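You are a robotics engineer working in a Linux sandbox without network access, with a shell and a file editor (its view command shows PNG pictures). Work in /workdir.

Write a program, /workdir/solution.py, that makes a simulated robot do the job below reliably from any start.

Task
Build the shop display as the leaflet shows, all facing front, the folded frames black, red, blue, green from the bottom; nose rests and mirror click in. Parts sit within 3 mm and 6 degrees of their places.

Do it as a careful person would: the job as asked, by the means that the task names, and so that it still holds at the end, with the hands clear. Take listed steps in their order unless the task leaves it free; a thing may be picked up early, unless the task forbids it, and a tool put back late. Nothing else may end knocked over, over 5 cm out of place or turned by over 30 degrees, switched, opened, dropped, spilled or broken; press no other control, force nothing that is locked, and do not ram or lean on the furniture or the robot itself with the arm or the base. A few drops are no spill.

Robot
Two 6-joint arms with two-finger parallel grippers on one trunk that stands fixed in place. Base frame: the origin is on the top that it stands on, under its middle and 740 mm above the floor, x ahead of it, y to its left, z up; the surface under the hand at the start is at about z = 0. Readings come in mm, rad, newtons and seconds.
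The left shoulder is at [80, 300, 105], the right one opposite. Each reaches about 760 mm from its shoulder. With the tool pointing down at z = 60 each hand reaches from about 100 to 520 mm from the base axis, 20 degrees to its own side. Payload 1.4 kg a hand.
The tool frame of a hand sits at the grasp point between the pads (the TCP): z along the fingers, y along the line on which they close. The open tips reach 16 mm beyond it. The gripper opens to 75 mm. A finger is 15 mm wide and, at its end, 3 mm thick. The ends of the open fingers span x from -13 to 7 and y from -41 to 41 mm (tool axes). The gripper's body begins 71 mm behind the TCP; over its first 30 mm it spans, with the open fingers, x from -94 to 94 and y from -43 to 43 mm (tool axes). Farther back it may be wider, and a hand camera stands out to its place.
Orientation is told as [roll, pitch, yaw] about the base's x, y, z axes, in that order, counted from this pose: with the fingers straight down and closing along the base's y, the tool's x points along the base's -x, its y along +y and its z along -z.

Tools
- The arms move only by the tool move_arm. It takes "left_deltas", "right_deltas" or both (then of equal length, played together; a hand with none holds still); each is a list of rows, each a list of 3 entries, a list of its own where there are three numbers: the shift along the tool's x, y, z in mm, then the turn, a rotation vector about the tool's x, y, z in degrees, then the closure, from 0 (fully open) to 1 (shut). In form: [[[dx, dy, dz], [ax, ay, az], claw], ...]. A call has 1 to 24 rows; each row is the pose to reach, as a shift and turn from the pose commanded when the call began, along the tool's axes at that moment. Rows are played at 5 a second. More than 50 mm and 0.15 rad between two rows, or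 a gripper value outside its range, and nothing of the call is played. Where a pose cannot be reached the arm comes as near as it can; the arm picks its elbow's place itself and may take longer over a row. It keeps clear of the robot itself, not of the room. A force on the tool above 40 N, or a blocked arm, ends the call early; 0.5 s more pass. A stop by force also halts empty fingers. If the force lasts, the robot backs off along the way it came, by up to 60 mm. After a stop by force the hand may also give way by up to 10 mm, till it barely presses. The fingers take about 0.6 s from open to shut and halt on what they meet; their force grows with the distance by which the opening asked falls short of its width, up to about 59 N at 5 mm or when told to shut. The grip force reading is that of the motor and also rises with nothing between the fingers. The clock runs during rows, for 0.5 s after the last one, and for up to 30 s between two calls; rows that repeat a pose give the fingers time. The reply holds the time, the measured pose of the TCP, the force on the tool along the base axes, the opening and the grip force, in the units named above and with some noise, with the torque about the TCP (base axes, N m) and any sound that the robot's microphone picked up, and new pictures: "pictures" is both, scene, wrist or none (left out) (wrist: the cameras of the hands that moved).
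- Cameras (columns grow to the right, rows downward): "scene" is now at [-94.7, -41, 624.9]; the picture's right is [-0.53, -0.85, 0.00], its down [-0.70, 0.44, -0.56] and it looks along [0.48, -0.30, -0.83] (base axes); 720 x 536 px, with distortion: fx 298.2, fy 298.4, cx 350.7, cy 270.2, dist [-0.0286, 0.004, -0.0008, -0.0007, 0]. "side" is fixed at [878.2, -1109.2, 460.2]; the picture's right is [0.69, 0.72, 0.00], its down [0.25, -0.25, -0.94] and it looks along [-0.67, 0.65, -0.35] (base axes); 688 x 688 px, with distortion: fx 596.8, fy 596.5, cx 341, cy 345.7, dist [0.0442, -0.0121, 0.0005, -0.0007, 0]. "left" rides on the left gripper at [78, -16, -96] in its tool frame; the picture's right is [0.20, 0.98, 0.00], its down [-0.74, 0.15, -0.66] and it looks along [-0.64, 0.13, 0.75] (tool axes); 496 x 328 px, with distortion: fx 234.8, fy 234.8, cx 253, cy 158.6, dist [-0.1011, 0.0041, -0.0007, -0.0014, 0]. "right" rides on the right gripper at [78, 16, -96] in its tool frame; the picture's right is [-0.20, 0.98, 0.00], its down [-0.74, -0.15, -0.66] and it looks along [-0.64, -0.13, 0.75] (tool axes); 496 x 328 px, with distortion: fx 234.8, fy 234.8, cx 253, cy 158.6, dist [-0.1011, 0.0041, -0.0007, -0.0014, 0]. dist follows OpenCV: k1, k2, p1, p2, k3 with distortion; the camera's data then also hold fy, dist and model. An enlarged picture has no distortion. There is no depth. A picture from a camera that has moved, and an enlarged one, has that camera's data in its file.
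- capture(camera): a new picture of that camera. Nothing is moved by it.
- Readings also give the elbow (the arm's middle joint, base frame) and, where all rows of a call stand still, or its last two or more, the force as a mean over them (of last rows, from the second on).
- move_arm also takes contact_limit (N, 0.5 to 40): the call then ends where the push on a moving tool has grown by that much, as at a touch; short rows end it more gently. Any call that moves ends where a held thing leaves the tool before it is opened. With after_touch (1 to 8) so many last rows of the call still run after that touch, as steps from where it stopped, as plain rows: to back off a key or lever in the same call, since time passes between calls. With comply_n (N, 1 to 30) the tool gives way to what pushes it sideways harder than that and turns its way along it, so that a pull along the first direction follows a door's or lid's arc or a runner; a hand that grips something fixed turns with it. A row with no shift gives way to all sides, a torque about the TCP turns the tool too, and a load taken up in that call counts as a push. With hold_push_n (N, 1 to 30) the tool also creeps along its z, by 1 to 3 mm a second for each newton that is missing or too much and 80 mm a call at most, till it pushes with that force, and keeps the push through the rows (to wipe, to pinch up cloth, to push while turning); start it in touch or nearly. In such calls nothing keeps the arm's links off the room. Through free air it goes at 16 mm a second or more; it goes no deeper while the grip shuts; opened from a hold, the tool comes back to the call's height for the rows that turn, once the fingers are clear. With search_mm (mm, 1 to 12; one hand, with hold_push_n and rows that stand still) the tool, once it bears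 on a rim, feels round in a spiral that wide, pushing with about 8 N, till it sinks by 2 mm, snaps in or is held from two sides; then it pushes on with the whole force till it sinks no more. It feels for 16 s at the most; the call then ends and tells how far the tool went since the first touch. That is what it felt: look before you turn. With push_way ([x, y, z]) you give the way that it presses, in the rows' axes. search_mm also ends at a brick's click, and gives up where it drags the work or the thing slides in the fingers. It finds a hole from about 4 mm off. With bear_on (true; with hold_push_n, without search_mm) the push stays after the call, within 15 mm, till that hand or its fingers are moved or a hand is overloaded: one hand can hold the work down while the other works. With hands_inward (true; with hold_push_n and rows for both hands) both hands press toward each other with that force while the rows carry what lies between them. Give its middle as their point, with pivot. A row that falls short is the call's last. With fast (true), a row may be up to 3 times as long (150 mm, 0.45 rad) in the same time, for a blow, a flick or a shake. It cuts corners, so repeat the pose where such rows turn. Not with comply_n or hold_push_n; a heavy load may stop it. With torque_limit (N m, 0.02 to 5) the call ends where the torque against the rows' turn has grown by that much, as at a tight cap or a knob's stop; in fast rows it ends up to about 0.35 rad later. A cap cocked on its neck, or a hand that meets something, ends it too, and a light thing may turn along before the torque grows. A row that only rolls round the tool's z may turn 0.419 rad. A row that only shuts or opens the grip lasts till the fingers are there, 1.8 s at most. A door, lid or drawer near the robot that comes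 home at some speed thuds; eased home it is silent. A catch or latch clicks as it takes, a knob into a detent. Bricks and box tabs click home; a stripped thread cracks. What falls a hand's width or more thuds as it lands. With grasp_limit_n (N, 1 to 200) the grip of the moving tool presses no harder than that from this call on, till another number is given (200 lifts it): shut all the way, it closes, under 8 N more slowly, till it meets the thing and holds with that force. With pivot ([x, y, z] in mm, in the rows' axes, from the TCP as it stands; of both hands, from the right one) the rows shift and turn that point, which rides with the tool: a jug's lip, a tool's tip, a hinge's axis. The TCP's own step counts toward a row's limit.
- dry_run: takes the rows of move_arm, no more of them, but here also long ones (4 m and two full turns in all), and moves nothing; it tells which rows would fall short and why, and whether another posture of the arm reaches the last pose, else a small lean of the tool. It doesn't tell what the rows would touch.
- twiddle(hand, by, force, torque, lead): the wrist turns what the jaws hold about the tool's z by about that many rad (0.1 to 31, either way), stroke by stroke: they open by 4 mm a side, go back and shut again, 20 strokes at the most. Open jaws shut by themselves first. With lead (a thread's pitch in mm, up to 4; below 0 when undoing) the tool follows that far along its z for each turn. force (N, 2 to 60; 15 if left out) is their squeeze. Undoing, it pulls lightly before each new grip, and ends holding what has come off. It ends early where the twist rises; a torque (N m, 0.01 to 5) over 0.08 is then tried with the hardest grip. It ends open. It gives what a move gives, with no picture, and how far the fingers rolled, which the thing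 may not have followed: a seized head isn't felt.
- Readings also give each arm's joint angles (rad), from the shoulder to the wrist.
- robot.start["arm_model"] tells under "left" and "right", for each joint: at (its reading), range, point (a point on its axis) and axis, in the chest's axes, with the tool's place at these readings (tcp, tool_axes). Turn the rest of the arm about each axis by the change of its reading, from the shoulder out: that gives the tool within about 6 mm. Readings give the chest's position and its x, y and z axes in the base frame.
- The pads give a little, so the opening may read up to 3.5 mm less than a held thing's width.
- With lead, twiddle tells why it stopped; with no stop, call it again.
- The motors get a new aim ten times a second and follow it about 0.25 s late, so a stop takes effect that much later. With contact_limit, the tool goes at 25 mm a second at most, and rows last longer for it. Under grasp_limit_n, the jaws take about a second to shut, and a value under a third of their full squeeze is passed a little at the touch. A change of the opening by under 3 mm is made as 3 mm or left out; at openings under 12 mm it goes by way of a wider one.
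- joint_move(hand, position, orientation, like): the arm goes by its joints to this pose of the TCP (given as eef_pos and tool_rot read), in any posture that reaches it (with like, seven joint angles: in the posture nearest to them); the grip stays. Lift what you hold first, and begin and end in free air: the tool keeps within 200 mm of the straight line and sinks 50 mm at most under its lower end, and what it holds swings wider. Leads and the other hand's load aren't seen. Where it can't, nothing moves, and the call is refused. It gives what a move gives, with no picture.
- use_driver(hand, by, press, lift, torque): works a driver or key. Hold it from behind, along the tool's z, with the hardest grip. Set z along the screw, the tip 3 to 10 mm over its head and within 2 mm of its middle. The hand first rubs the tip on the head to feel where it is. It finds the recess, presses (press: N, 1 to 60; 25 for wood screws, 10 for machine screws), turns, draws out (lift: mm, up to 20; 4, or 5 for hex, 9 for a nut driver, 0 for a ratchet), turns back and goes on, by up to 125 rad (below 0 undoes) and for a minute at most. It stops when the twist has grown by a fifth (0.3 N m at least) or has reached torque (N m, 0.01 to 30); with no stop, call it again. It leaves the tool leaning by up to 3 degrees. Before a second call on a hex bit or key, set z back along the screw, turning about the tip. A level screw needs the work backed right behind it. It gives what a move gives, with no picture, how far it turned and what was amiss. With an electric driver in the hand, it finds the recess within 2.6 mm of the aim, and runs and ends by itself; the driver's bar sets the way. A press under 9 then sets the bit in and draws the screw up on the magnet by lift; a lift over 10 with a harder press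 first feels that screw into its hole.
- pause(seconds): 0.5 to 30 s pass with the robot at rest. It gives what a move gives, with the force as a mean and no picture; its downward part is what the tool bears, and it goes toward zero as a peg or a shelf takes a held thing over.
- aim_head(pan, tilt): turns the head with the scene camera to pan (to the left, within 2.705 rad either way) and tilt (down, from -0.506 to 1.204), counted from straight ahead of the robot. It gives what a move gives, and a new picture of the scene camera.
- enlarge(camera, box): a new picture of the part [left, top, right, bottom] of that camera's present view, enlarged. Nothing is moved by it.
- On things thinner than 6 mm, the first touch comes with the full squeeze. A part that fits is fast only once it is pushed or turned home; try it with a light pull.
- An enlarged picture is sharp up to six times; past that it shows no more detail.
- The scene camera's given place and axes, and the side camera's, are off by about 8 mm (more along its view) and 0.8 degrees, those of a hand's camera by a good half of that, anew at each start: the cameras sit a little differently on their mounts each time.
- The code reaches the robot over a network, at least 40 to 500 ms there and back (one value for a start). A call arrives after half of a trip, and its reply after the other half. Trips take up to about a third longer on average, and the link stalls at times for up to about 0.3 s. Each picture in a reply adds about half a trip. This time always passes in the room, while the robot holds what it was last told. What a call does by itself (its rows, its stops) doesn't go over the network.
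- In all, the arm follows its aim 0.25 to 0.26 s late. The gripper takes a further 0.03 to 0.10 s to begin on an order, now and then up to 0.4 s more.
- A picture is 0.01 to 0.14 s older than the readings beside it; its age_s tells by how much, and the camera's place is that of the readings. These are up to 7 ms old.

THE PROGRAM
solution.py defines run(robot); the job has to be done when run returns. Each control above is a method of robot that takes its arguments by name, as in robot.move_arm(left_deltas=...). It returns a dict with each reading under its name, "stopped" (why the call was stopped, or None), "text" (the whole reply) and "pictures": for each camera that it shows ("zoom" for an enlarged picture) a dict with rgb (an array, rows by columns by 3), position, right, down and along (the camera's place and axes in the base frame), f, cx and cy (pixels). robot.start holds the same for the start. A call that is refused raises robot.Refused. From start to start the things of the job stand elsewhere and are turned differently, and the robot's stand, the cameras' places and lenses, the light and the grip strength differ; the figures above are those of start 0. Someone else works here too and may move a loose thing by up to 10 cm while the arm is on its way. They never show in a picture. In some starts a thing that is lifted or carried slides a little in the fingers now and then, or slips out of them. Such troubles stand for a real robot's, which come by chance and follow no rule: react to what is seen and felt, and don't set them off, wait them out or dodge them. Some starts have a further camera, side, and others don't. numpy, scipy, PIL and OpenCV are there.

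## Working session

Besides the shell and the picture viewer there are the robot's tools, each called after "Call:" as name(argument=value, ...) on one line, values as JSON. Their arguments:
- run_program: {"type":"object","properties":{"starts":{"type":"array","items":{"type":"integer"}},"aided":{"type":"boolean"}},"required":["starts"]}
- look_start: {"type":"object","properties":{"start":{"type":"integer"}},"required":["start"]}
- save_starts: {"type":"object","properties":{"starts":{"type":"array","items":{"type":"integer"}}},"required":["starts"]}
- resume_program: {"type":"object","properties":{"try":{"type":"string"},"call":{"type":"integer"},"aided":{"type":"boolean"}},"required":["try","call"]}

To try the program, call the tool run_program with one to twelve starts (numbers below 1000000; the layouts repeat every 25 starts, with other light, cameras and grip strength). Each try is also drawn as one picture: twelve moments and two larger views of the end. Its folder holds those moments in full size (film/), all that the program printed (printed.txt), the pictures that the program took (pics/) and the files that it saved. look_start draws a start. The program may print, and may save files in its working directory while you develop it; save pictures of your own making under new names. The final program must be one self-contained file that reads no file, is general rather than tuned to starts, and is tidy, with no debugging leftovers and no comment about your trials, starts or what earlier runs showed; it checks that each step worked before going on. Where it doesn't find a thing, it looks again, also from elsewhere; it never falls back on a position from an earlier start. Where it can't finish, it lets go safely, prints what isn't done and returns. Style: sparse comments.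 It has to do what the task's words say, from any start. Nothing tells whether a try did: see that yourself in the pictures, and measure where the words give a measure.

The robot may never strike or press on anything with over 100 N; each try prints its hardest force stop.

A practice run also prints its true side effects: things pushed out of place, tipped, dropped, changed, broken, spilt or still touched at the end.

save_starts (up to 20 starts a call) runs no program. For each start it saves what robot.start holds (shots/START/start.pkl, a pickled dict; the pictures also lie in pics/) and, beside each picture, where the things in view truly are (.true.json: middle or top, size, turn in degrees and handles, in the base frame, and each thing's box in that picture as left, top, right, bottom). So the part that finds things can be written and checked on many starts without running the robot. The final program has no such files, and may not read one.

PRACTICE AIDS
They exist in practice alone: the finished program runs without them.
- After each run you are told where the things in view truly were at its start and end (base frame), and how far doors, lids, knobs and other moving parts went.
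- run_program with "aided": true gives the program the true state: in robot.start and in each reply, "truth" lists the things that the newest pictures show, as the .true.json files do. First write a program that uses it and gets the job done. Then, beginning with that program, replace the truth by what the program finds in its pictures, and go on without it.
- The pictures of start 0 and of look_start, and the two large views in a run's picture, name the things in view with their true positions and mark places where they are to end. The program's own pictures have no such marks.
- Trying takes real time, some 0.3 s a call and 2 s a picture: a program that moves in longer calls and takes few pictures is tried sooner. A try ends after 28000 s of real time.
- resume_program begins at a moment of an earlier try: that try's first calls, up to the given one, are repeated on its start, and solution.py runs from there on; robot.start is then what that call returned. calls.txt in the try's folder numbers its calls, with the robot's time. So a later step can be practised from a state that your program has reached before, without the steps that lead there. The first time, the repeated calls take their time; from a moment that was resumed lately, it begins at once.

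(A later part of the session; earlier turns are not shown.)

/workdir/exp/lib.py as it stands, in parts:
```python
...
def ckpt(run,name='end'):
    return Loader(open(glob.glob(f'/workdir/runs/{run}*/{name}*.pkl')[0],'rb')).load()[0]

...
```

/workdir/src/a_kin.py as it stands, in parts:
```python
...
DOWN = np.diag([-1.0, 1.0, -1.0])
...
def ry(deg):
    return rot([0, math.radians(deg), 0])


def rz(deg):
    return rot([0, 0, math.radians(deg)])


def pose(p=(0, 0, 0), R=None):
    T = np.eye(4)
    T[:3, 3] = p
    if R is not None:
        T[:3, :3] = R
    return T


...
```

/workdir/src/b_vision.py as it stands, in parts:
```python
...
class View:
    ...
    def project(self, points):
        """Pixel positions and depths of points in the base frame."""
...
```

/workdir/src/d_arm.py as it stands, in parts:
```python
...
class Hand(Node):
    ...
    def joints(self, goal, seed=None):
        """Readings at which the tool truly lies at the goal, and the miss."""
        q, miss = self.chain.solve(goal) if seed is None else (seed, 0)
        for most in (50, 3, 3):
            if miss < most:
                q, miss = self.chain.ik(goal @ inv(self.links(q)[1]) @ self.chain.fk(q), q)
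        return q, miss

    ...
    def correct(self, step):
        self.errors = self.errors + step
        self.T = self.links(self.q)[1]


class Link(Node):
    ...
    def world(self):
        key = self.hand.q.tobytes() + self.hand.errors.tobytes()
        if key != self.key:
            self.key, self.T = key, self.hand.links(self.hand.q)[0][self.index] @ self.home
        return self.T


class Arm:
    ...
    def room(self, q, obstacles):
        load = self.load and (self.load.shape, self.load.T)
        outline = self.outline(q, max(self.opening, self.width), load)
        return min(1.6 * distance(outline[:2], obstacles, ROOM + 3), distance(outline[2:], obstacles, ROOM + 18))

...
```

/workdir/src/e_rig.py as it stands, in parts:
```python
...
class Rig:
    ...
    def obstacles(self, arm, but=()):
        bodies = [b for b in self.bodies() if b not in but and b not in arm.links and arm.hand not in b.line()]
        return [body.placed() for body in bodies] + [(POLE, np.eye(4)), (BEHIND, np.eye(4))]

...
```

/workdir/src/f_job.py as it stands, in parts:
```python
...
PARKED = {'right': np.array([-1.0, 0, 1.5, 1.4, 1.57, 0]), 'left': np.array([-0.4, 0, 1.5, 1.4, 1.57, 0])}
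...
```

```bash
cd /workdir && cat src/f_job.py
```

```text
# ---------------------------------------------------------------- how each part is held and fitted

UP = np.array([0, 0, 1.0])
PADS = np.array([[0, 0, 8.0]])
Grip = namedtuple('Grip', 'T thick gape')


def raised(T, height):
    return pose(UP * height) @ T


def backed(T, distance):
    return T @ pose([0, 0, -distance])


def leaned(part, T, degrees):
    """The part's pose with its front tipped up, and its lowest corner as high as before."""
    R = ry(-degrees)
    return T @ pose(UP * (part.shape.low[2] - (part.shape.hull.corners @ R[2]).min()), R)


def grips(pads, yaws, tilts, thick, gape):
    """The plainest first: the tool's pose in the part's frame, the width between the pads, and the opening around it."""
    found = [(2 * k + 6 * i + abs(tilt - tilts[0]) / 3, pose(pad, rz(yaw) @ ry(tilt) @ DOWN) @ pose([0, 0, -8]))
             for k, pad in enumerate(pads) for i, yaw in enumerate(yaws) for tilt in tilts]
    return [Grip(T, thick, gape) for _, T in sorted(found, key=lambda grip: grip[0])]


class Way:
    """How a kind of part is handled.

    back: how far the fingers reach over it; pull: the lift that frees it from its holder;
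    entry: how far above its seat it first can touch; leans: the angles at which it goes in;
    play: how closely it is lined up; squeeze: the force of the grip; snaps: whether it is to click in.
    """

    def __init__(self, grips, back, pull, entry, leans=(0,), play=0.55, squeeze=200, snaps=False):
        self.grips, self.back, self.pull, self.entry = grips, back, pull, entry
        self.leans, self.play, self.squeeze, self.snaps = leans, play, squeeze, snaps


WAYS = {
    'panel': Way(grips([(22, 0, 32), (-5, 0, 60)], [0], [0, 8, -8], 8, 26), 42, 26, 12),
    'shelf': Way(grips([(0, y, 10.5) for y in (0, -25, 25, -48, 48, -62)], [90, -90], [0, -10, 10, -20, 20, -28], 44, 55),
                 16, 16, 10.2, (0, 3, 6)),
    'rest': Way(grips([(0, 0, 16.5)], [90, -90], [0, -10, 10, -20], 11, 22) + grips([(0, 0, 11)], [0], [-15, -25, -35], 20, 31),
                18, 14, 5, play=0.35, snaps=True),
    'plate': Way(grips([(0, 0, 29), (0, 25, 29)], [-90, 90], [0, -10, 10, -20, -30], 4, 16), 22, 20, 12),
    'header': Way(grips([(0, y, 60) for y in (-60, -75, -45)], [90], [0, -10, -20], 4, 20), 24, 20, 22),
    'mirror': Way(grips([(0, 0, z) for z in (100, 90, 110)], [-90], [-60, -50, -70], 7.6, 30), 25, 18, 10, play=0.45, snaps=True),
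    'frame': Way(grips([(-6, y, 35) for y in (-48, 48, -58, 58)], [-90], [-15, -25, -5, -35, -45], 11.5, 22), 18, 12, 7, (0, 3, 6), squeeze=10),
}
HEADER_FROM_THE_SIDE = grips([(0, y, 58) for y in (75, 88, 65)], [-90], [-65, -55, -75], 4, 20)
OFFSETS = pixel_grid((-3, -3), (3.1, 3.1), 0.25)
HANDOVER = pose([330, -30, 90])
SEATS = {
    'panel': [pose([-11.5, MIDDLE + side * PANEL_Y, 0]) for side in (1, -1)],
    'shelf': [pose([93.6 - RUN * level, MIDDLE, 16 + RISE * level]) for level in range(4)],
    'rest': pose([12, 0, SLAB]), 'plate': pose([132, MIDDLE, -12]), 'header': pose([-127.5, MIDDLE, 139]), 'mirror': pose([-90, 100, 0]),
}
SPOTS = {WAYS['shelf']: [(x, -55, yaw) for yaw in (0, 40) for x in (235, 205, 265)],
         WAYS['frame']: [(x, y, 90) for x in (215, 245) for y in range(-130, 41, 17)]}
PARKED = {'right': np.array([-1.0, 0, 1.5, 1.4, 1.57, 0]), 'left': np.array([-0.4, 0, 1.5, 1.4, 1.57, 0])}


def way_of(part):
    return WAYS['frame' if part.name in FRAME_COLOURS else part.name]


def in_grip(part, shift, turn):
    """Covariance of a held part that may have shifted and turned, in the tool's axes, about the pads."""
    R, p = part.T[:3, :3], part.T[:3, 3] - [0, 0, 8]
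    A = np.kron(np.eye(2), R.T)
    A[:3, 3:] = R.T @ np.cross(np.eye(3), p).T
    return A @ spread(shift, turn) @ A.T


def feet(part):
    corners = part.shape.hull.corners
    return corners[corners[:, 2] < part.shape.low[2] + 2.1]


def misfit(part, goal):
    """How far the part's feet lie from where they would be at the goal: the most sideways, and the mean height."""
    d = apply(part.world(), feet(part)) - apply(goal, feet(part))
    return np.linalg.norm(d[:, :2], axis=1).max(), d[:, 2].mean()


# ---------------------------------------------------------------- the job

class Job:
    def __init__(self, robot):
        self.rig = Rig(robot)
        self.belief, self.things = self.rig.belief, self.rig.things
        self.right, self.left = self.rig.arms
        self.seats, self.rated, self.spare, self.holes, self.plinth = {}, {}, {}, [], None

    def say(self, *words):
        pass

    def loose(self, name):
        return [thing for thing in self.things if thing.name == name and thing not in self.seats]

    def park(self, arm):
        if np.abs(arm.q - PARKED[arm.side]).max() > 0.1:
            arm.travel(PARKED[arm.side])

    # ------------------------------------------------------------ finding things

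    def vantages(self):
        """Views of the bench: as the arms stand, then with the right arm turned this way and that."""
        rig, arm = self.rig, self.right
        yield rig.survey()
        for turn, lean in ((-1.0, 0), (1.3, 0.5), (-0.6, 0), (-1.35, 0.2), (0.7, 0)):
            q = PARKED['right'] + [turn + 1, lean, -lean, 0.2 * lean, 0, 0]
            if arm.room(q, rig.obstacles(arm)) > 10:
                arm.travel(q)
                yield rig.survey() + [rig.picture(arm.camera)]

    def explore(self, kinds):
        """Finds kits and loose things anywhere on the bench."""
        kinds = list(kinds)
        for turn in (35, 180):
            for views in self.vantages():
                for kind in list(kinds):
                    root = Node(kind, SHAPES[kind] if kind not in KITS else None)
                    bodies = [Node(name, SHAPES[name], pose(place), root) for name, *place in KITS.get(kind, [])] or [root]
                    if self.rig.find(bodies, views, turn):
                        kinds.remove(kind)
                        self.things += bodies
                        for body in bodies[1:]:
                            self.belief.reset(body, spread([0.4, 0.4, 0.3], 0.4))
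                if not kinds:
                    return
        raise Trouble('could not find: ' + ', '.join(kinds))

    def glance(self, arm, target, yaw=0, tilt=0):
        """Looks down on things well known, which tells the arm's errors."""
        arm.travel(arm.hand.joints(pose(np.r_[target[:2], 150], rz(yaw) @ ry(tilt) @ DOWN))[0])
        arm.settle(arm.q)
        return self.rig.learn([self.rig.picture(arm.camera)], self.things)

    def confirm(self, arm, part, context=()):
        """Checks that the part is where it is thought to be, or near there."""
        for wide in (False, True):
            if part.parent in (self.right.hand, self.left.hand):
                self.belief.loosen(part, in_grip(part, [6, 0.5, 6], [1.5, 8, 1.5]) if wide else in_grip(part, [0.4, 0.1, 0.4], [0.2, 0.5, 0.2]))
            elif wide:
                self.belief.loosen(part, spread([8, 8, 0.5], [1, 1, 6]))
            fit = self.rig.look(arm, [part, *context])
            if fit.firmness(part) > 0.45:
                return True
        return False

    # ------------------------------------------------------------ choosing grips

    def rate(self, arm, part, grip, T, lift, floor=0):
        """Room, up to 7, that a grip leaves with the part at T: lifted, set down, and let go. It stops at the floor."""
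        obstacles = self.rig.obstacles(arm, [part] + self.right.bodies() + self.left.bodies())
        merit, q = 7, None
        for at, back, width in ((raised(T, lift), 0, grip.thick), (T, 0, grip.gape), (T, way_of(part).back, grip.gape)):
            q, miss = arm.hand.joints(backed(at @ grip.T, back), q)
            merit = min(merit, 7.5 - miss if back else 120 * arm.chain.margin(q) + 0.5 - 10 * miss)
            if merit > floor:
                outline = arm.outline(q, width)
                merit = min(merit, distance(outline[:4], obstacles + [(part.shape, at)], 8), 4 * distance(outline[4:], obstacles, 8) + 2)
            if merit <= floor:
                break
        return merit

    def rate_seat(self, arm, part, grip, T):
        """The like room at a seat, and the lean of the part that gives it."""
        way, key = way_of(part), (arm, len(self.things), grip.T.tobytes(), T.tobytes())
        if key not in self.rated:
            best = 0, 0
            for lean in way.leans:
                if best[0] < 7 - lean / 3:
                    best = max(best, (self.rate(arm, part, grip, leaned(part, T, lean), way.entry + 2.5, best[0]) - lean / 3, lean))
            self.rated[key] = best
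        return self.rated[key]

    def choose(self, arm, part, start, end, options=None):
        """The room and the grip with which the part is best taken at one pose and set at another."""
        way, best = way_of(part), (0.5, None)
        for grip in options or way.grips:
            floor = best[0] + 0.3
            merit = self.rate_seat(arm, part, grip, end)[0] if floor < 7 else 0
            if merit > floor:
                merit = min(merit, self.rate(arm, part, grip, start, way.pull, floor))
            if merit > floor:
                best = merit, grip
        return best

    def spots(self, part):
        """Free places where the part may be set down for a while."""
        spots = self.holes if part.name == 'rest' else [Node('spot', None, pose([x, y, 0], rz(yaw))) for x, y, yaw in SPOTS[way_of(part)]]
        others = [(thing.shape, raised(thing.world(), 20)) for thing in self.things if thing is not part and thing.name != 'strip']
        others += [(thing.shape, raised(thing.world(), 20)) for thing in self.loose('strip') if part.name != 'rest']
        return [spot for spot in spots if distance([(part.shape, raised(spot.world(), 20))], others, 14) > 13]

    def detour(self, part, rating, floor):
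        """The room, hand, grip and spot for moving the part to where the rating is better than the floor."""
        best = floor, None, None, None
        for spot in self.spots(part):
            there = rating(spot.world()) if best[0] < 5 else 0
            for arm in self.rig.arms:
                if there > best[0] + 0.3:
                    merit, grip = self.choose(arm, part, part.world(), spot.world())
                    best = max(best, (min(merit, there), arm, grip, spot), key=lambda plan: plan[0])
        return best

    # ------------------------------------------------------------ handling

    def grasp(self, arm, part, grip):
        """Closes the hand on the part; returns False if it was not there."""
        way = way_of(part)
        if arm.opening > grip.gape + 4:
            arm.grip(grip.gape)
        arm.width = grip.gape
        arm.travel(arm.reached([backed(part.world() @ grip.T, way.back + more) for more in (22, 12, 5)]))
        arm.settle(arm.q)
        if not self.confirm(arm, part):
            return False
        for back, tolerance in ((way.back, 2), (0, 1)):
            if not back and not self.confirm(arm, part):
                return False
            goal = backed(part.world() @ grip.T, back)
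            arm.slide(backed(goal, 1.5))
            arm.trim(goal, goal[:3, 2], PADS, tolerance)
        self.say('grasp', part.name, step_of(part.world() @ grip.T, arm.hand.T))
        arm.grip(0, way.squeeze)
        self.say('closed', arm.opening)
        if not grip.thick - 4.5 < arm.opening < grip.thick + 4 or arm.opening < 0.4:
            arm.grip(grip.gape)
            arm.slide(backed(arm.hand.T, way.back))
            return False
        off = step_of(part.world() @ grip.T, arm.hand.T) * [1, 0, 1, 0, 1, 0]
        if part.name == 'rest':
            self.holes.append(Node('hole', None, part.T, part.parent))
        part.parent, part.T, arm.load, arm.hold = arm.hand, inv(moved(grip.T, off)), part, grip
        self.belief.reset(part, in_grip(part, [0.8, 0.4, 0.8], [1, 1.2, 1]))
        return True

    def release(self, arm):
        """Lets go of the load and draws the fingers back."""
        way = way_of(arm.load)
        arm.grip(arm.hold.thick)
        arm.grip(arm.hold.gape)
        arm.load = None
        arm.slide(backed(arm.hand.T, way.back))

    def pick(self, arm, part, grip):
        if not grip:
            raise Trouble(f'no grip reaches the {part.name}')
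        self.park(self.left if arm is self.right else self.right)
        if not self.grasp(arm, part, grip):
            raise Trouble(f'the {part.name} was not where it had been seen')
        arm.slide(raised(arm.hand.T, way_of(part).pull), 2.5)
        if not self.confirm(arm, part):
            raise Trouble(f'the {part.name} did not come along')
        self.say('held', step_of(inv(grip.T), part.T))

    def insert(self, arm, part, seat):
        """Lines the held part up over its seat and lowers it in; where it lands on the rim, the next try goes beside that."""
        way = way_of(part)
        lean = self.rate_seat(arm, part, arm.hold._replace(T=inv(part.T)), seat.world())[1]
        odds = np.exp(-(OFFSETS ** 2).sum(-1) / 2)

        def goal(height):
            return raised(leaned(part, seat.world(), lean), height)

        def look():
            before = inv(seat.world()) @ part.world()
            if seat.parent:
                self.belief.loosen(seat.line()[-1], spread([0.2, 0.2, 0], [0, 0, 0.08]))
            if not self.confirm(arm, part):
                self.say('lost sight')
            return misfit(part, seat.world() @ before)[0]

        def hover(offset):
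            """The tool's pose from which a dip brings the part to its seat, and the angle of a dip by one millimetre."""
            q = arm.hand.joints(pose(np.r_[offset, 0]) @ goal(way.entry - 1) @ inv(part.T), arm.q)[0]
            heights = [apply(arm.hand.links(q - np.eye(6)[1] * angle)[1] @ part.T, feet(part))[:, 2] for angle in (0, 0.01)]
            angle = 0.01 / (heights[1] - heights[0]).mean()
            return arm.hand.links(q - np.eye(6)[1] * angle * 4.5)[1], angle

        arm.travel(arm.reached([goal(way.entry + more) @ inv(part.T) for more in (12, 8, 5)]))
        arm.settle(arm.q, 1.7)
        look()
        arm.slide(raised(hover(np.zeros(2))[0], 1))
        for attempt in range(9):
            offset = OFFSETS[np.unravel_index(cv2.blur(odds, (5, 5)).argmax(), odds.shape)]
            for tolerance in (1, 0.7, 0.7):
                arm.trim(hover(offset)[0], -UP, apply(part.T, feet(part)), tolerance, dipping=True)
                if look() < 0.7:
                    break
            T, angle = hover(offset)
            arm.trim(T, -UP, apply(part.T, feet(part)), way.play, dipping=True)
            self.say('hover', lean, offset, step_of(T, arm.hand.T), self.belief.doubt(part, seat))
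            arm.dip(angle * (misfit(part, goal(way.entry - 3))[1]))
            landed = (apply(part.world(), feet(part)) - apply(goal(0), feet(part))).mean(0)
            self.say('dipped', landed - UP * way.entry, arm.force)
            if landed[2] < way.entry - 1.2:
                arm.slide(goal(-1) @ inv(part.T), 1.5)
                self.say('lowered', step_of(goal(0), part.world()), arm.force)
                if misfit(part, goal(0))[1] < 2.8:
                    return
            odds[np.abs(OFFSETS - landed[:2]).max(-1) < 0.65] *= 0.3
            if misfit(part, goal(way.entry))[1] < -3:
                arm.slide(raised(arm.hand.T, -misfit(part, goal(way.entry))[1]))
            arm.dip(-angle * 4)
        raise Trouble(f'the {part.name} does not go in')

    def press(self, arm, part, seat):
        """Pushes the held part down, harder and harder, till it snaps in."""
        q, last, lean = arm.q, 0, arm.bearing(-UP, part.world()[:3, 3])
        for level in range(9, 50, 4):
            if 'snap' in self.rig.heard or arm.force[2] > 34:
                break
            arm.play([q + arm.sag + lean * f for f in (*np.linspace(last, level, 3)[1:], level, level)])
            last = level
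            self.say('press', level, step_of(seat.world(), part.world()), arm.force, self.rig.heard)
        arm.play([q + arm.sag + lean * f for f in np.linspace(last, 0, 5)[1:]])
        return 'snap' in self.rig.heard

    def place(self, arm, part, seat, final=True):
        self.rig.heard = ''
        self.insert(arm, part, seat)
        for _ in range(3 if final and way_of(part).snaps else 0):
            if self.press(arm, part, seat):
                break
            arm.grip(arm.hold.thick + 4)
            arm.grip(0, way_of(part).squeeze)
        self.release(arm)
        part.parent, part.T = seat.parent, seat.T.copy()
        self.belief.reset(part, spread(1.2, 1.2))
        fit = self.rig.look(arm, [part])
        self.say('seated', part.name, step_of(seat.T, part.T), fit.firmness(part), self.rig.heard)
        if final:
            self.seats[part] = seat
            self.belief.reset(part, spread(0.3, 0.3))

    def shift(self, part, rating, floor):
        """Moves the part to a spot with a better rating, if there is one."""
        merit, arm, grip, spot = self.detour(part, rating, floor)
        if arm:
            self.say('relay', merit, spot.world()[:3, 3], heading(spot.world()))
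            self.pick(arm, part, grip)
            self.place(arm, part, spot, final=False)
        return bool(arm)

    def fit(self, arm, parts, seat):
        """Fits the first of the parts for which there is room; if need be, one is moved to a better place first."""
        def rating(part, T):
            return self.choose(arm, part, T, seat.world())[0]

        merits = []
        while len(merits) < len(parts) and max(merits, default=0) < 5:
            merits.append(rating(parts[len(merits)], parts[len(merits)].world()))
        part = parts[int(np.argmax(merits))]
        self.say('plan', part.name, max(merits), part.world()[:3, 3])
        if max(merits) < 4 and part.name in ('shelf', 'rest'):
            self.shift(part, lambda T: rating(part, T), max(merits) + 1)
        self.pick(arm, part, self.choose(arm, part, part.world(), seat.world())[1])
        self.place(arm, part, seat)

    def queue(self, name, top):
        """The loose parts of that name, the farthest first, but for the one that is best kept for the top seat."""
        parts = sorted(self.loose(name), key=lambda part: -part.world()[0, 3])
        if name not in self.spare:
            self.spare[name] = max(parts[::-1], key=lambda part: self.choose(self.right, part, part.world(), top)[0])
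        others = [part for part in parts if part is not self.spare[name]]
        return others if others and (name == 'shelf' or self.holes) else others + [self.spare[name]]

    def seated(self, name, level):
        return [part for part in self.seats if part.name == name][level]

    # ------------------------------------------------------------ the leaflet's steps

    def begin(self):
        self.explore(['strip', 'plinth', 'rack'] + ['shelf'] * 4 + ['header', 'plate'])
        self.plinth = self.loose('plinth')[0]
        shelves = np.mean([shelf.world()[:3, 3] for shelf in self.loose('shelf')], 0)
        self.glance(self.left, self.loose('strip')[0].world()[:3, 3] + [30, 40, 0], -40)
        self.glance(self.left, shelves + [0, 60, 0], -95, -25)
        self.park(self.left)
        self.glance(self.right, shelves)
        self.glance(self.right, apply(self.plinth.world(), [-20, 0, 0]), 40)

    def seat(self, T, parent=None):
        return Node('seat', None, T, parent or self.plinth)

    def panel(self, side):
        self.fit(self.right, self.loose('panel'), self.seat(SEATS['panel'][side]))

    def frames(self):
        self.explore(FRAME_COLOURS)

    def shelf(self, level):
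        self.fit(self.right, self.queue('shelf', self.plinth.world() @ SEATS['shelf'][-1]), self.seat(SEATS['shelf'][level]))

    def rest(self, level):
        top = self.seated('shelf', -1).world() @ SEATS['rest']
        self.fit(self.right, self.queue('rest', top), self.seat(SEATS['rest'], self.seated('shelf', level)))

    def plate(self):
        self.fit(self.right, self.loose('plate'), self.seat(SEATS['plate']))

    def stage(self, level):
        """Brings a frame that the header would put out of reach to the free bench on the other side."""
        part, seat = self.loose(FRAME_COLOURS[level])[0], self.seated('rest', level).world()

        def rating(T):
            self.things += [Node(name, SHAPES[name], SEATS[name], self.plinth) for name in ('header', 'mirror')]
            merit = self.choose(self.right, part, T, seat)[0]
            del self.things[-2:]
            return merit

        merit = rating(part.world())
        self.say('later', part.name, merit)
        if merit < 6:
            self.shift(part, rating, merit + 0.7)

    def header(self):
        """The right hand takes it from its holder and hands it to the left one, which alone reaches its seat."""
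        part, seat = self.loose('header')[0], self.seat(SEATS['header'])
        self.pick(self.right, part, self.choose(self.right, part, part.world(), HANDOVER)[1])
        self.right.travel(self.right.hand.joints(HANDOVER @ inv(part.T))[0])
        self.right.settle(self.right.q)
        grip = self.choose(self.left, part, part.world(), seat.world(), HEADER_FROM_THE_SIDE)[1]
        if not grip or not self.grasp(self.left, part, grip):
            raise Trouble('the header could not be handed over')
        self.release(self.right)
        self.park(self.right)
        self.place(self.left, part, seat)

    def mirror(self):
        self.fit(self.left, self.loose('mirror'), self.seat(SEATS['mirror']))

    def frame(self, level):
        self.fit(self.right, self.loose(FRAME_COLOURS[level]), self.seat(pose(), self.seated('rest', level)))

    def steps(self):
        return ([('begin',), ('panel', 0), ('panel', 1)] + [('shelf', k) for k in range(4)]
                + [('rest', k) for k in range(4)] + [('frames',), ('plate',)] + [('stage', k) for k in range(4)] + [('header',), ('mirror',)] + [('frame', k) for k in range(4)])
```

```bash
cd /workdir && cat exp/dev.py exp/lib.py exp/util.py exp/v7.py exp/tail.py exp/p1.py; cat dev.json; ls exp runs shots
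```

```text
import pickle, time, os, sys
np.set_printoptions(precision=2, suppress=True, linewidth=200)

class Logged:
    """Development wrapper: records calls, readings and pictures."""
    def __init__(self, robot):
        self._r = robot
        self.start = robot.start
        self.Refused = robot.Refused
        self.f = open('log.pkl', 'wb')
        self.tag = ''
        self.n = 0
        self._save('start', {}, robot.start)
    def _save(self, name, kw, r):
        d = {k: v for k, v in r.items() if k != 'pictures'}
        d['pictures'] = {c: dict(p, rgb=cv2.imencode('.png', p['rgb'])[1]) for c, p in (r.get('pictures') or {}).items()}
        pickle.dump(dict(n=self.n, name=name, kw=kw, r=d, tag=self.tag, t=time.time()), self.f)
        self.f.flush()
    def note(self, name, **kw):
        pickle.dump(dict(n=self.n, name=name, kw=kw, r={'pictures': {}}, tag=self.tag, t=time.time()), self.f)
        self.f.flush()
    def __getattr__(self, name):
        fn = getattr(self._r, name)
        def call(**kw):
            r = fn(**kw)
            self.n += 1
            self._save(name, kw, r)
            return r
        return call


import json
def fmt(w):
    if isinstance(w, np.ndarray) and w.shape == (6,): return '[%.1f %.1f %.1f | %.1f %.1f %.1f]' % (*w[:3], *np.degrees(w[3:]))
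    if isinstance(w, (float, np.floating)): return '%.2f' % w
    return str(w)
LOG = {}
def say(*words):
    r = LOG['robot']
    with open('say.txt', 'a') as f: f.write('%d %s\n' % (r.n, ' '.join(map(fmt, words))))
Job.say = lambda self, *w: say(*w)
_learn = Rig.learn
_picture = Rig.picture
def picture(self, *a, **k):
    v = _picture(self, *a, **k)
    v.n = LOG['robot'].n if 'robot' in LOG else 0
    return v
Rig.picture = picture
_play = Arm.play
def play(self, aims, **o):
    try: _play(self, aims, **o)
    finally:
        if 'robot' in LOG: LOG['robot'].note('aims', side=self.side, aims=np.array(aims), q=self.q, sag=self.sag, drag=self.drag.copy(), by=sys._getframe(1).f_code.co_name, goal=sys._getframe(1).f_locals.get('q'))
Arm.play = play
def learn(self, views, shown):
    if 'robot' in LOG:
        with open('state_%04d.pkl' % LOG['robot'].n, 'wb') as f: Saver(f).dump((self, views, shown))
    t = time.process_time()
    fit = _learn(self, views, shown)
    if 'robot' in LOG:
        say('  look %.1fs' % (time.process_time() - t), ' '.join('%s:%d/%d' % (b.name[:6], 100 * fit.firmness(b), fit.laid(b)) for b in fit.support if fit.laid(b) > 10))
        ims = []
        for v in views:
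            im = v.rgb.copy()
            for m in fit.marks:
                if m.view is v:
                    for p, g in zip(v.project(apply(m.body.world(), m.local()))[0], getattr(m, 'good', [1] * len(m.edge))):
                        cv2.circle(im, tuple(np.round(p * 16).astype(int).tolist()), 12, (0, 255, 255) if g else (255, 0, 255), -1, cv2.LINE_AA, 4)
            ims.append(cv2.resize(im, (int(im.shape[1] * 480 / im.shape[0]), 480), interpolation=cv2.INTER_CUBIC))
        cv2.imwrite('look_%04d.jpg' % LOG['robot'].n, np.hstack(ims)[:, :, ::-1])
    return fit
Rig.learn = learn

class Saver(pickle.Pickler):
    def persistent_id(self, o):
        if isinstance(o, type) and globals().get(o.__name__) is o: return 'class', o.__name__
        if isinstance(o, Logged): return 'robot', ''
        if isinstance(o, np.ndarray) and o.ndim == 3 and o.shape[0] > 200 and o.shape[1] > 200 and o.shape[2] == 3: return 'big', ''
        if isinstance(o, Shape):
            for k, s in SHAPES.items():
                if s is o: return 'shape', k
class Loader(pickle.Unpickler):
    def persistent_load(self, p):
        return {'class': lambda: globals()[p[1]], 'robot': lambda: LOG.get('robot'), 'shape': lambda: SHAPES[p[1]], 'big': lambda: None}[p[0]]()

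def run(robot):
    import traceback
    cfg = json.load(open('/workdir/dev.json'))
    robot = LOG['robot'] = Logged(robot)
    if cfg.get('from') and robot.start.get('clock', 1) > 0:
        job, first, robot.n = Loader(open(cfg['from'], 'rb')).load()
        if cfg.get('patch'): exec(cfg['patch'])
    else:
        job, first = Job(robot), 0
    try:
        for k, step in list(enumerate(job.steps()))[first:cfg.get('stop', 99)] + [(None, None)]:
            k = cfg.get('stop', 99) if k is None else k
            with open('ckpt_%02d_call%d.pkl' % (k, robot.n), 'wb') as f: Saver(f).dump((job, k, robot.n))
            if step is None: break
            say('==', k, *step)
            getattr(job, step[0])(*step[1:])
    except Exception:
        say(traceback.format_exc())
        print('failed')
    with open('end.pkl', 'wb') as f: Saver(f).dump((job, None, robot.n))
from util import *
import glob as _g
for _f in sorted(_g.glob('/workdir/src/[a-z]_*.py')): exec(compile(open(_f).read(),_f,'exec'))
_s=open('/workdir/exp/vis.py').read(); exec(_s[_s.index('def rectify'):])
class Still:
    class Refused(Exception): pass
    def __init__(s,k): s.start=pickle.load(open(f'/workdir/shots/{k}/start.pkl','rb'))
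class Rep:
    def __init__(s,L): s.start=dict(L[0]['r'],pictures={p['kind']:p for p in pics(L[:1])})
def at(rig,L,n):
    r=[e['r'] for e in L if e['n']<=n and 'right_eef_pos' in e['r']][-1]
    for a in rig.arms: a.read(r)
def why(arm,q,width,load=None,but=()):
    rig=arm.rig; names=['upper','fore','wrist','hand','f1','f2','load']
    B=[b for b in rig.bodies() if b not in but and b not in arm.links and arm.hand not in b.line()]
    O=[(b.name,b.placed()) for b in B]+[('pole',(POLE,np.eye(4))),('behind',(BEHIND,np.eye(4)))]
    out=[]
    for n,p in zip(names,arm.outline(q,width,load)):
        d0=distance([p],[],30); out.append((d0,n,'bench'))
        out+=[(d,n,m) for m,o in O for d in [distance([p],[o],30)] if d<d0]
    return 'm%.2f(J%d) '%(arm.chain.margin(q),1+np.minimum(q-arm.chain.low,arm.chain.high-q).argmin())+' '.join('%s-%s:%.1f'%(n,m,d) for d,n,m in sorted(out)[:4] if d<22)
_s=open('/workdir/exp/dev.py').read(); LOG={}
exec(_s[_s.index('class Logged'):_s.index('import json')]); exec(_s[_s.index('class Saver'):_s.index('def run(')])
def ckpt(run,name='end'):
    return Loader(open(glob.glob(f'/workdir/runs/{run}*/{name}*.pkl')[0],'rb')).load()[0]

_logs={}
def logof(run):
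    d=glob.glob(f'/workdir/runs/{run}*')[0]
    if d not in _logs: _logs.clear(); _logs[d]=load(d+'/log.pkl')
    return d,_logs[d]
def state(run,n):
    """rig, views, shown as they were before the look that ended with call n"""
    d,L=logof(run)
    rig,views,shown=Loader(open(f'{d}/state_{n:04d}.pkl','rb')).load()
    for v in views:
        v.rgb=pics([e for e in L if e['n']==v.n and e['r']['pictures']])[0]['rgb']; v.smooth=cv2.GaussianBlur(v.rgb.astype(np.float32),(0,0),0.8)
    return rig,views,shown
def states(run): return sorted(int(f[-8:-4]) for f in glob.glob(logof(run)[0]+'/state_*.pkl'))
def drawn(fit,views,h=480):
    ims=[]
    for v in views:
        im=v.rgb.copy()
        for m in fit.marks:
            if m.view is v:
                for p,g in zip(v.project(apply(m.body.world(),m.local()))[0],getattr(m,'good',[1]*len(m.edge))):
                    cv2.circle(im,tuple(np.round(p*16).astype(int).tolist()),12,(0,255,255) if g else (255,0,255),-1,cv2.LINE_AA,4)
        ims.append(cv2.resize(im,(int(im.shape[1]*h/im.shape[0]),h),interpolation=cv2.INTER_CUBIC))
    return np.hstack(ims)
def told(fit): return ' '.join('%s:%d,%d/%d'%(b.name[:6],100*fit.firmness(b),100*fit.share(b),fit.laid(b)) for b in fit.support if fit.laid(b)>10)
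import sys; sys.path.insert(0,'/workdir/src')
from a_kin import *
import pickle, glob
np.set_printoptions(precision=2, suppress=True, linewidth=200)
def load(run):
    path = glob.glob(f'/workdir/runs/{run:03d}_*/log.pkl')[0] if isinstance(run,int) else run
    out=[]
    with open(path,'rb') as f:
        while True:
            try: out.append(pickle.load(f))
            except (EOFError, pickle.UnpicklingError): break
    return out
def pics(L, tag=None):
    out=[]
    for e in L:
        if tag is None or e['tag']==tag:
            for c,p in e['r']['pictures'].items():
                out.append(dict(p, rgb=cv2.imdecode(p['rgb'],1), cam=e['kw'].get('camera',c), kind=c, n=e['n'], r=e['r'], tag=e['tag']))
    return out
def montage(ims, cols, path='/workdir/tmp/m.png', labels=None, scale=1):
    ims=[cv2.resize(i,None,fx=scale,fy=scale,interpolation=cv2.INTER_AREA if scale<1 else cv2.INTER_CUBIC) if scale!=1 else i.copy() for i in ims]
    H=max(i.shape[0] for i in ims);W=max(i.shape[1] for i in ims)
    ims=[cv2.copyMakeBorder(i,0,H-i.shape[0],0,W-i.shape[1],0) for i in ims]
    if labels:
        for i,l in zip(ims,labels): cv2.putText(i,str(l),(4,14),0,0.45,(255,255,0),1)
    while len(ims)%cols: ims.append(np.zeros_like(ims[0]))
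    cv2.imwrite(path,np.vstack([np.hstack(ims[k:k+cols]) for k in range(0,len(ims),cols)])[:,:,::-1])
def show(P, cols, **kw):
    montage([p['rgb'] for p in P], cols, labels=[p['n'] for p in P], **kw)
def scatter(series, xr, yr, w=330, h=260, title=''):
    im=np.full((h,w,3),255,np.uint8)
    X=lambda x:int((x-xr[0])/(xr[1]-xr[0])*(w-1)); Y=lambda y:int((yr[1]-y)/(yr[1]-yr[0])*(h-1))
    def ticks(r):
        s=10**np.floor(np.log10((r[1]-r[0])/3)); s=s*(5 if (r[1]-r[0])/s>20 else 2 if (r[1]-r[0])/s>10 else 1)
        return np.arange(np.ceil(r[0]/s)*s,r[1],s)
    for t in ticks(xr): cv2.line(im,(X(t),0),(X(t),h),(220,220,220) if t else (120,120,120),1); cv2.putText(im,'%g'%t,(X(t),h-3),0,0.3,(0,0,0))
    for t in ticks(yr): cv2.line(im,(0,Y(t)),(w,Y(t)),(220,220,220) if t else (120,120,120),1); cv2.putText(im,'%g'%t,(0,Y(t)),0,0.3,(0,0,0))
    for (x,y),c in zip(series,[(255,0,0),(0,160,0),(0,0,255),(200,0,200),(0,170,170),(0,0,0)]):
        for a,b in zip(x,y): cv2.circle(im,(X(a),Y(b)),2,c,-1)
    cv2.putText(im,title,(30,12),0,0.4,(0,0,0))
    return im
from lib import *
import sys
run=sys.argv[1]; ns=[int(a) for a in sys.argv[2:]]
ims=[]
for n in ns:
    rig,views,shown=state(run,n)
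    fit=rig.learn(views,shown)
    print(n,told(fit))
    for a in rig.arms:
        if a.load: print('   in hand',step_of(inv(a.hold.T),a.load.T)*[1,1,1,57,57,57])
    ims.append(drawn(fit,views))
montage(ims[:3],1)
from util import *
import sys
L=load(glob.glob(f'/workdir/runs/{sys.argv[1]}*/log.pkl')[0])
a,b=int(sys.argv[2]),int(sys.argv[3])
side=sys.argv[4] if len(sys.argv)>4 else 'right'
for e in L:
    if a<=e['n']<=b and side+'_eef_pos' in e['r']:
        r=e['r']; kw=e['kw']
        print(e['n'],e['name'],len(kw.get(side+'_deltas',[])),np.array(r[side+'_eef_pos']),np.array(r[side+'_joint angles'])[MOVING],'F',np.array(r[side+'_wrist_force']),'o',r[side+'_opening'],r['stopped'], [l for l in r['text'].split('\n') if 'sound' in l.lower()])
from lib import *
from lay import layout
import time,sys
def world(k,upto=0):
    Rig.learn=lambda *a:None
    job=Job(Still(k))
    def add(kind,T):
        root=Node(kind,None,T)
        B=[Node(name,SHAPES[name],pose(pl),root) for name,*pl in KITS.get(kind,[(kind,0,0,0)])]; job.things+=B
        if kind not in KITS: B[0].T,B[0].parent=T,None
        return B
    for n,p in (('rack',[285,-530,0]),('plate',[115,-685,0]),('header',[115,-65,0]),('strip',[280,95,0])): add(n,pose(p))
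    sq=['black','green']
    for t in layout(k):
        T=pose(t['centre'][:2]+[0],rz(t['yaw']-90)); n=t['name']
        if 'plinth' in n: job.plinth=add('plinth',T)[0]
        if 'shelf' in n: add('shelf',T)
        if 'frame' in n: add('red' if 'oval' in n else 'blue' if 'round' in n else sq.pop(0),T@pose([4.3,0,0]))
    return job
def desc(g):
    G=g.T; pad=apply(G,[0,0,8]); yaw=round(math.degrees(math.atan2(-G[0,1],G[1,1])))
    return '(%d,%d,%d)w%dt%d'%(*pad.round(),yaw,round(math.degrees(rotvec(rz(-yaw)@G[:3,:3]@DOWN)[1])))
_t=Arm.travel
def tr(a,q):
    a.goal=q; t=time.time()
    try: _t(a,q)
    except Trouble as e:
        print('\n   !!',e)
        for p in (a.q,q): print('       ',p,why(a,p,a.width,a.load and (a.load.shape,a.load.T)))
        a.follow([q])
    if time.time()-t>3: print('[%.0fs]'%(time.time()-t),end='')
Arm.travel=tr
def fo(a,p):
    a.hand.q=p[-1]; a.hand.correct(0); a.opening=a.width
    for finger, s in zip(a.fingers, (1, -1)): finger.T = pose([0, s * a.opening / 2, 0])
Arm.follow=fo
Arm.settle=lambda *a:None
Arm.approach=Arm.slide=lambda a,g,*k:a.follow([a.straight(g,5)[-1]])
def gr(a,w,f=None):
    a.width=w; a.opening=w or a.thick
    if not w: a.follow=lambda p:(fo(a,p),setattr(a,'opening',a.thick))
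    else: a.__dict__.pop('follow',None)
Arm.grip=gr
Job.confirm=lambda *a:True
Job.press=lambda *a:True
Belief.reset=Belief.loosen=Belief.fade=lambda *a:None
Belief.doubt=lambda *a:0
Rig.look=lambda *a:type('F',(),{'firmness':lambda s,b:1})()
_g=Job.grasp
def g2(s,arm,part,grip): arm.thick=grip.thick; print(arm.side[0]+desc(grip),end=' '); return _g(s,arm,part,grip)
Job.grasp=g2
def say(s,*w):
    if w[0]=='plan': print('|',w[1],'%.1f'%w[2],'x%d'%w[3][0],end=' ')
    if w[0]=='relay': print('RELAY %.1f x%d y%d w%d'%(w[1],*w[2][:2],w[3]),end=' ')
    if w[0]=='later': print('|',w[1],'later %.1f'%w[2],end=' ')
    if w[0]=='hover' and w[1]: print('L%d'%w[1],end=' ')
Job.say=say
if __name__=='__main__':
  for k in sys.argv[1:]:
    k,*p=map(int,k.split(',')); job=world(k); t=time.time()
    if p: job.plinth.parent.T=pose([p[0],p[1],0],rz(p[2]))
    print(k,job.plinth.world()[:2,3],'%.0f'%heading(job.plinth.world()))
    for s in job.steps():
        try:
            if s[0] not in('begin','frames'): getattr(job,s[0])(*s[1:])
        except Trouble as e: print('\n   FAIL',s,e); break
    print('\n  %.0fs'%(time.time()-t),flush=True)
{"stop": 13, "from": "/workdir/runs/010_start0/ckpt_07_call233.pkl", "patch": "job.rig.heard=''\nfor a in job.rig.arms: a.drag=np.tile(FRICTION,(2,1)); del a.trim"}exp:
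F.json
G.json
ba.py
c1.py
c2.py
c3.py
common.py
d1.py
d2.py
dev.py
e1.py
e2.py
e3.py
e4.py
e5.py
f1.py
f2.py
fr.py
g1.py
g2.py
g3.py
g4.py
g5.py
g6.pkl
g6.py
g7.pkl
g7.py
h1.py
k1.pkl
k1.py
k2.py
k3.py
lay.py
lib.py
p1.py
p10.py
p2.py
p3.py
p4.py
p5.py
p6.py
p7.py
p8.py
p9.py
q1.py
q2.py
r1.py
r2.py
r3.py
r4.py
r5.py
s1.py
side6.pkl
t1.py
t2.py
tail.py
u1.py
util.py
v6.py
v7.py
vis.py
x1.py
x2.py

runs:
002_start0
003_start0
004_start0
005_start0
006_start0
007_start0
007_start1
007_start11
007_start3
007_start6
007_start9
008_start0
009_start0
010_start0
011_start0
012_start0
013_start0
014_start0

shots:
0
1
10
11
2
3
4
5
6
7
8
9
```

View /workdir/start0/pics/000_scene.png

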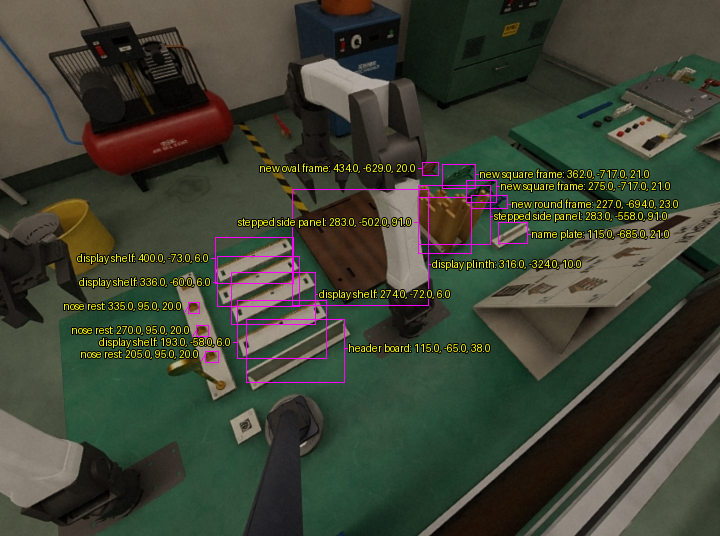

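```bash
cd /workdir/exp && cat > w1.py <<'E'
from lib import *
job=ckpt('014','ckpt_11'); rig=job.rig; arm=job.right
v=rig.wide[arm.camera]; h=rig.wide[rig.head]
P=np.array([[165,-627,20],[445,-627,20],[445,-738,20],[165,-738,20],[300,-690,20]],float)
obs=rig.obstacles(arm)
def test(q,label=''):
    arm.hand.q=q; arm.hand.correct(0)
    uv,z=v.project(P)
    print(label,q,'tcp',arm.hand.T[:3,3].round(),'cam',arm.camera.world()[:3,3].round(),'room %.0f'%arm.room(q,obs)); print('    ',' '.join('(%d,%d z%d)'%(*u,d) for u,d in zip(uv,z)))
test(PARKED['right'])
for x,y,z,yaw,tilt in [(300,-690,120,-60,0),(300,-690,150,-60,0),(300,-690,150,-90,0),(300,-690,150,-90,-15),(300,-660,150,-90,-25),(300,-690,150,-90,-30),(230,-690,110,-70,-15),(370,-670,110,-55,-15),(300,-690,170,-90,-20),(300,-690,180,-90,-10)]:
    q,m=arm.hand.joints(pose([x,y,z],rz(yaw)@ry(tilt)@DOWN)); test(q,(x,y,z,yaw,tilt,round(m,1)))
E
python w1.py
```

```text
 [-1.    0.    1.5   1.4   1.57  0.  ] tcp [ 206. -533.  202.] cam [ 163. -440.  274.] room 40
     (179,79 z286) (351,127 z386) (314,164 z466) (168,136 z366) (258,134 z380)
(300, -690, 120, -60, 0, 9.7) [-0.99  0.89  0.55  1.54  1.61  0.06] tcp [ 300. -689.  118.] cam [ 267. -597.  198.] room 14
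     (64,-67 z108) (428,58 z183) (353,143 z263) (79,79 z187) (245,69 z189)
(300, -690, 150, -60, 0, 13.8) [-0.99  0.82  0.54  1.54  1.61  0.06] tcp [ 299. -689.  148.] cam [ 264. -593.  220.] room 23
     (74,-82 z114) (413,33 z197) (344,116 z280) (85,55 z198) (242,44 z201)
(300, -690, 150, -90, 0, 12.5) [-1.04  0.81  0.58  1.54  1.6   0.55] tcp [ 299. -689.  148.] cam [ 309. -592.  227.] room 31
     (51,35 z167) (391,-58 z152) (374,64 z237) (125,129 z252) (230,54 z208)
(300, -690, 150, -90, -15, 0.0) [-0.99  0.8   0.57  1.54  1.75  0.58] tcp [ 300. -690.  150.] cam [ 319. -587.  220.] room 24
     (62,10 z165) (422,-71 z128) (395,56 z218) (135,106 z256) (242,37 z199)
(300, -660, 150, -90, -25, 0.0) [-0.91  0.43  1.2   1.14  1.87  0.63] tcp [ 300. -660.  150.] cam [ 319. -546.  201.] room 40
     (64,23 z167) (427,-58 z130) (389,55 z230) (140,103 z267) (244,42 z206)
(300, -690, 150, -90, -30, 0.0) [-0.93  0.46  1.18  1.04  1.91  0.58] tcp [ 300. -690.  150.] cam [ 319. -572.  191.] room 40
     (23,-13 z128) (458,-132 z91) (400,18 z194) (118,76 z231) (232,0 z169)
(230, -690, 110, -70, -15, 0.0) [-1.13  0.53  1.19  1.15  1.63  0.1 ] tcp [ 230. -690.  110.] cam [ 212. -587.  180.] room 40
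     (141,-41 z115) (504,41 z158) (427,126 z248) (164,104 z205) (328,73 z187)
(370, -670, 110, -55, -15, 0.0) [-0.84  0.87  0.62  1.38  1.64  0.13] tcp [ 370. -670.  110.] cam [ 326. -575.  180.] room 6
     (-161,-154 z71) (356,51 z171) (284,137 z253) (-16,67 z153) (145,56 z166)
(300, -690, 170, -90, -20, 0.0) [-0.97  0.71  0.65  1.47  1.8   0.59] tcp [ 300. -690.  170.] cam [ 319. -581.  230.] room 33
     (60,-10 z163) (413,-90 z125) (388,31 z221) (133,83 z258) (238,12 z199)
(300, -690, 180, -90, -10, 8.7) [-1.01  0.75  0.54  1.54  1.7   0.56] tcp [ 300. -689.  178.] cam [ 312. -584.  245.] room 32
     (56,0 z170) (386,-85 z148) (368,34 z240) (126,93 z262) (227,20 z212)
```

```bash
cd /workdir/exp && sed -i '$d' w1.py && sed -i '$d' w1.py && cat >> w1.py <<'E'
for x,y,z,yaw,tilt in [(290,-600,150,-75,0),(290,-600,150,-75,-10),(290,-590,170,-80,-10),(280,-580,150,-70,-10),(280,-600,180,-75,0),(220,-620,130,-75,0),(350,-590,130,-65,0),(220,-610,140,-75,-10),(350,-580,140,-65,-10)]:
    q,m=arm.hand.joints(pose([x,y,z],rz(yaw)@ry(tilt)@DOWN)); test(q,(x,y,z,yaw,tilt,round(m,1)))
E
python w1.py; cat ../runs/014_start0/say.txt | tail -30; ls ../runs/014_start0 | head -80
```

```text
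 [-1.    0.    1.5   1.4   1.57  0.  ] tcp [ 206. -533.  202.] cam [ 163. -440.  274.] room 40
     (179,79 z286) (351,127 z386) (314,164 z466) (168,136 z366) (258,134 z380)
(290, -600, 150, -75, 0, 2.7) [-0.93  0.56  0.99  1.54  1.61  0.4 ] tcp [ 290. -600.  150.] cam [ 284. -513.  240.] room 40
     (124,90 z231) (386,100 z248) (352,170 z323) (148,166 z306) (252,141 z282)
(290, -600, 150, -75, -10, 0.0) [-0.9   0.43  1.18  1.36  1.68  0.42] tcp [ 290. -600.  150.] cam [ 283. -502.  228.] room 40
     (117,73 z220) (388,83 z239) (351,151 z325) (147,148 z305) (250,123 z278)
(290, -590, 170, -80, -10, 0.0) [-0.89  0.41  1.12  1.44  1.7   0.52] tcp [ 290. -590.  170.] cam [ 292. -492.  248.] room 40
     (133,80 z249) (384,70 z249) (356,139 z335) (163,147 z335) (256,117 z298)
(280, -580, 150, -70, -10, 0.0) [-0.89  0.33  1.31  1.32  1.67  0.35] tcp [ 280. -580.  150.] cam [ 265. -483.  228.] room 40
     (126,82 z228) (379,108 z266) (340,165 z350) (146,153 z312) (250,135 z294)
(280, -600, 180, -75, 0, 7.5) [-0.95  0.48  0.99  1.54  1.61  0.37] tcp [ 280. -599.  178.] cam [ 270. -507.  263.] room 40
     (132,71 z242) (376,77 z269) (346,144 z349) (155,145 z323) (253,118 z301)
(220, -620, 130, -75, 0, 0.0) [-1.1   0.51  1.15  1.47  1.62  0.23] tcp [ 220. -620.  130.] cam [ 217. -536.  224.] room 40
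     (189,84 z211) (462,105 z221) (414,179 z294) (200,171 z283) (319,145 z257)
(350, -590, 130, -65, 0, 3.5) [-0.79  0.71  0.83  1.54  1.61  0.36] tcp [ 350. -590.  129.] cam [ 329. -504.  219.] room 30
     (44,78 z195) (326,126 z246) (290,191 z320) (73,161 z269) (184,149 z262)
(220, -610, 140, -75, -10, 0.0) [-1.07  0.3   1.4   1.26  1.65  0.25] tcp [ 220. -610.  140.] cam [ 213. -512.  218.] room 40
     (184,70 z211) (451,86 z230) (401,152 z315) (198,149 z296) (312,123 z268)
(350, -580, 140, -65, -10, 0.0) [-0.75  0.54  1.06  1.37  1.67  0.39] tcp [ 350. -580.  140.] cam [ 326. -485.  218.] room 40
     (45,69 z199) (320,112 z256) (286,171 z338) (78,146 z282) (184,133 z273)
397 == 10 rest 3
397 plan rest 6.19 [345.41  90.59  13.59]
404   look 0.4s strip:94/715 rest:96/71
410   look 0.4s strip:96/659 rest:96/71
413 grasp rest [-0.8 0.7 0.1 | -0.2 -0.4 0.7]
414 closed 18.90
419   look 0.4s strip:95/657 rest:89/70
419 held [-0.7 0.0 -0.3 | -0.1 1.1 0.4]
425   look 2.1s rest:87/21 rest:66/36 rest:89/23 plinth:92/57 rack:45/50 panel:79/223 panel:80/157 shelf:84/119 shelf:77/679 shelf:51/181 shelf:77/141
430   look 2.3s rest:87/21 rest:70/54 rest:89/22 plinth:88/67 rack:75/55 panel:80/229 panel:81/149 shelf:74/111 shelf:91/598 shelf:95/127 shelf:84/118
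430 hover 0 [0. 0.] [-0.7 0.0 -1.0 | -0.2 0.4 -0.2] [0.32 0.25 0.26]
431 dipped [ 0.29 -0.23 -3.93] [-2.   0.1 -1.2]
432 lowered [0.3 0.1 1.2 | -0.0 -0.4 -0.0] [ 1.8 -1.3  3.5]
433 press 9 [-0.5 0.5 0.1 | 0.0 0.1 0.0] [-1.3 -1.2  7.1] 
434 press 13 [-1.0 -0.1 -1.0 | 0.2 0.5 -0.2] [ 0.5  0.2 10.9] 
435 press 17 [-2.6 0.6 -3.2 | 0.4 1.1 -0.1] [ 1.2  0.3 12.9] snap
443   look 2.3s rest:89/25 rest:83/13 rest:86/52 rest:89/25 plinth:82/81 rack:75/41 panel:80/244 panel:77/144 shelf:62/108 shelf:96/587 shelf:83/124 shelf:85/120
443 seated rest [0.1 -0.1 0.1 | 0.1 0.1 -0.0] 0.86 snap
443 == 11 frames
492 Traceback (most recent call last):
  File "solution.py", line 1880, in run
    getattr(job, step[0])(*step[1:])
    ~~~~~~~~~~~~~~~~~~~~~^^^^^^^^^^^
  File "solution.py", line 1729, in frames
    self.explore(FRAME_COLOURS)
    ~~~~~~~~~~~~^^^^^^^^^^^^^^^
  File "solution.py", line 1467, in explore
    raise Trouble('could not find: ' + ', '.join(kinds))
<run_path>.Trouble: could not find: green

calls.txt
ckpt_07_call233.pkl
ckpt_08_call292.pkl
ckpt_09_call348.pkl
ckpt_10_call397.pkl
ckpt_11_call443.pkl
end.pkl
film
film.png
log.pkl
look_0241.jpg
look_0249.jpg
look_0259.jpg
look_0266.jpg
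look_0271.jpg
look_0275.jpg
look_0292.jpg
look_0299.jpg
look_0305.jpg
look_0316.jpg
look_0322.jpg
look_0328.jpg
look_0348.jpg
look_0354.jpg
look_0361.jpg
look_0371.jpg
look_0377.jpg
look_0382.jpg
look_0397.jpg
look_0404.jpg
look_0410.jpg
look_0419.jpg
look_0425.jpg
look_0430.jpg
look_0443.jpg
pics
printed.txt
say.txt
solution.py
state_0241.pkl
state_0249.pkl
state_0259.pkl
state_0266.pkl
state_0271.pkl
state_0275.pkl
state_0292.pkl
state_0299.pkl
state_0305.pkl
state_0316.pkl
state_0322.pkl
state_0328.pkl
state_0348.pkl
state_0354.pkl
state_0361.pkl
state_0371.pkl
state_0377.pkl
state_0382.pkl
state_0397.pkl
state_0404.pkl
state_0410.pkl
state_0419.pkl
state_0425.pkl
state_0430.pkl
state_0443.pkl
```

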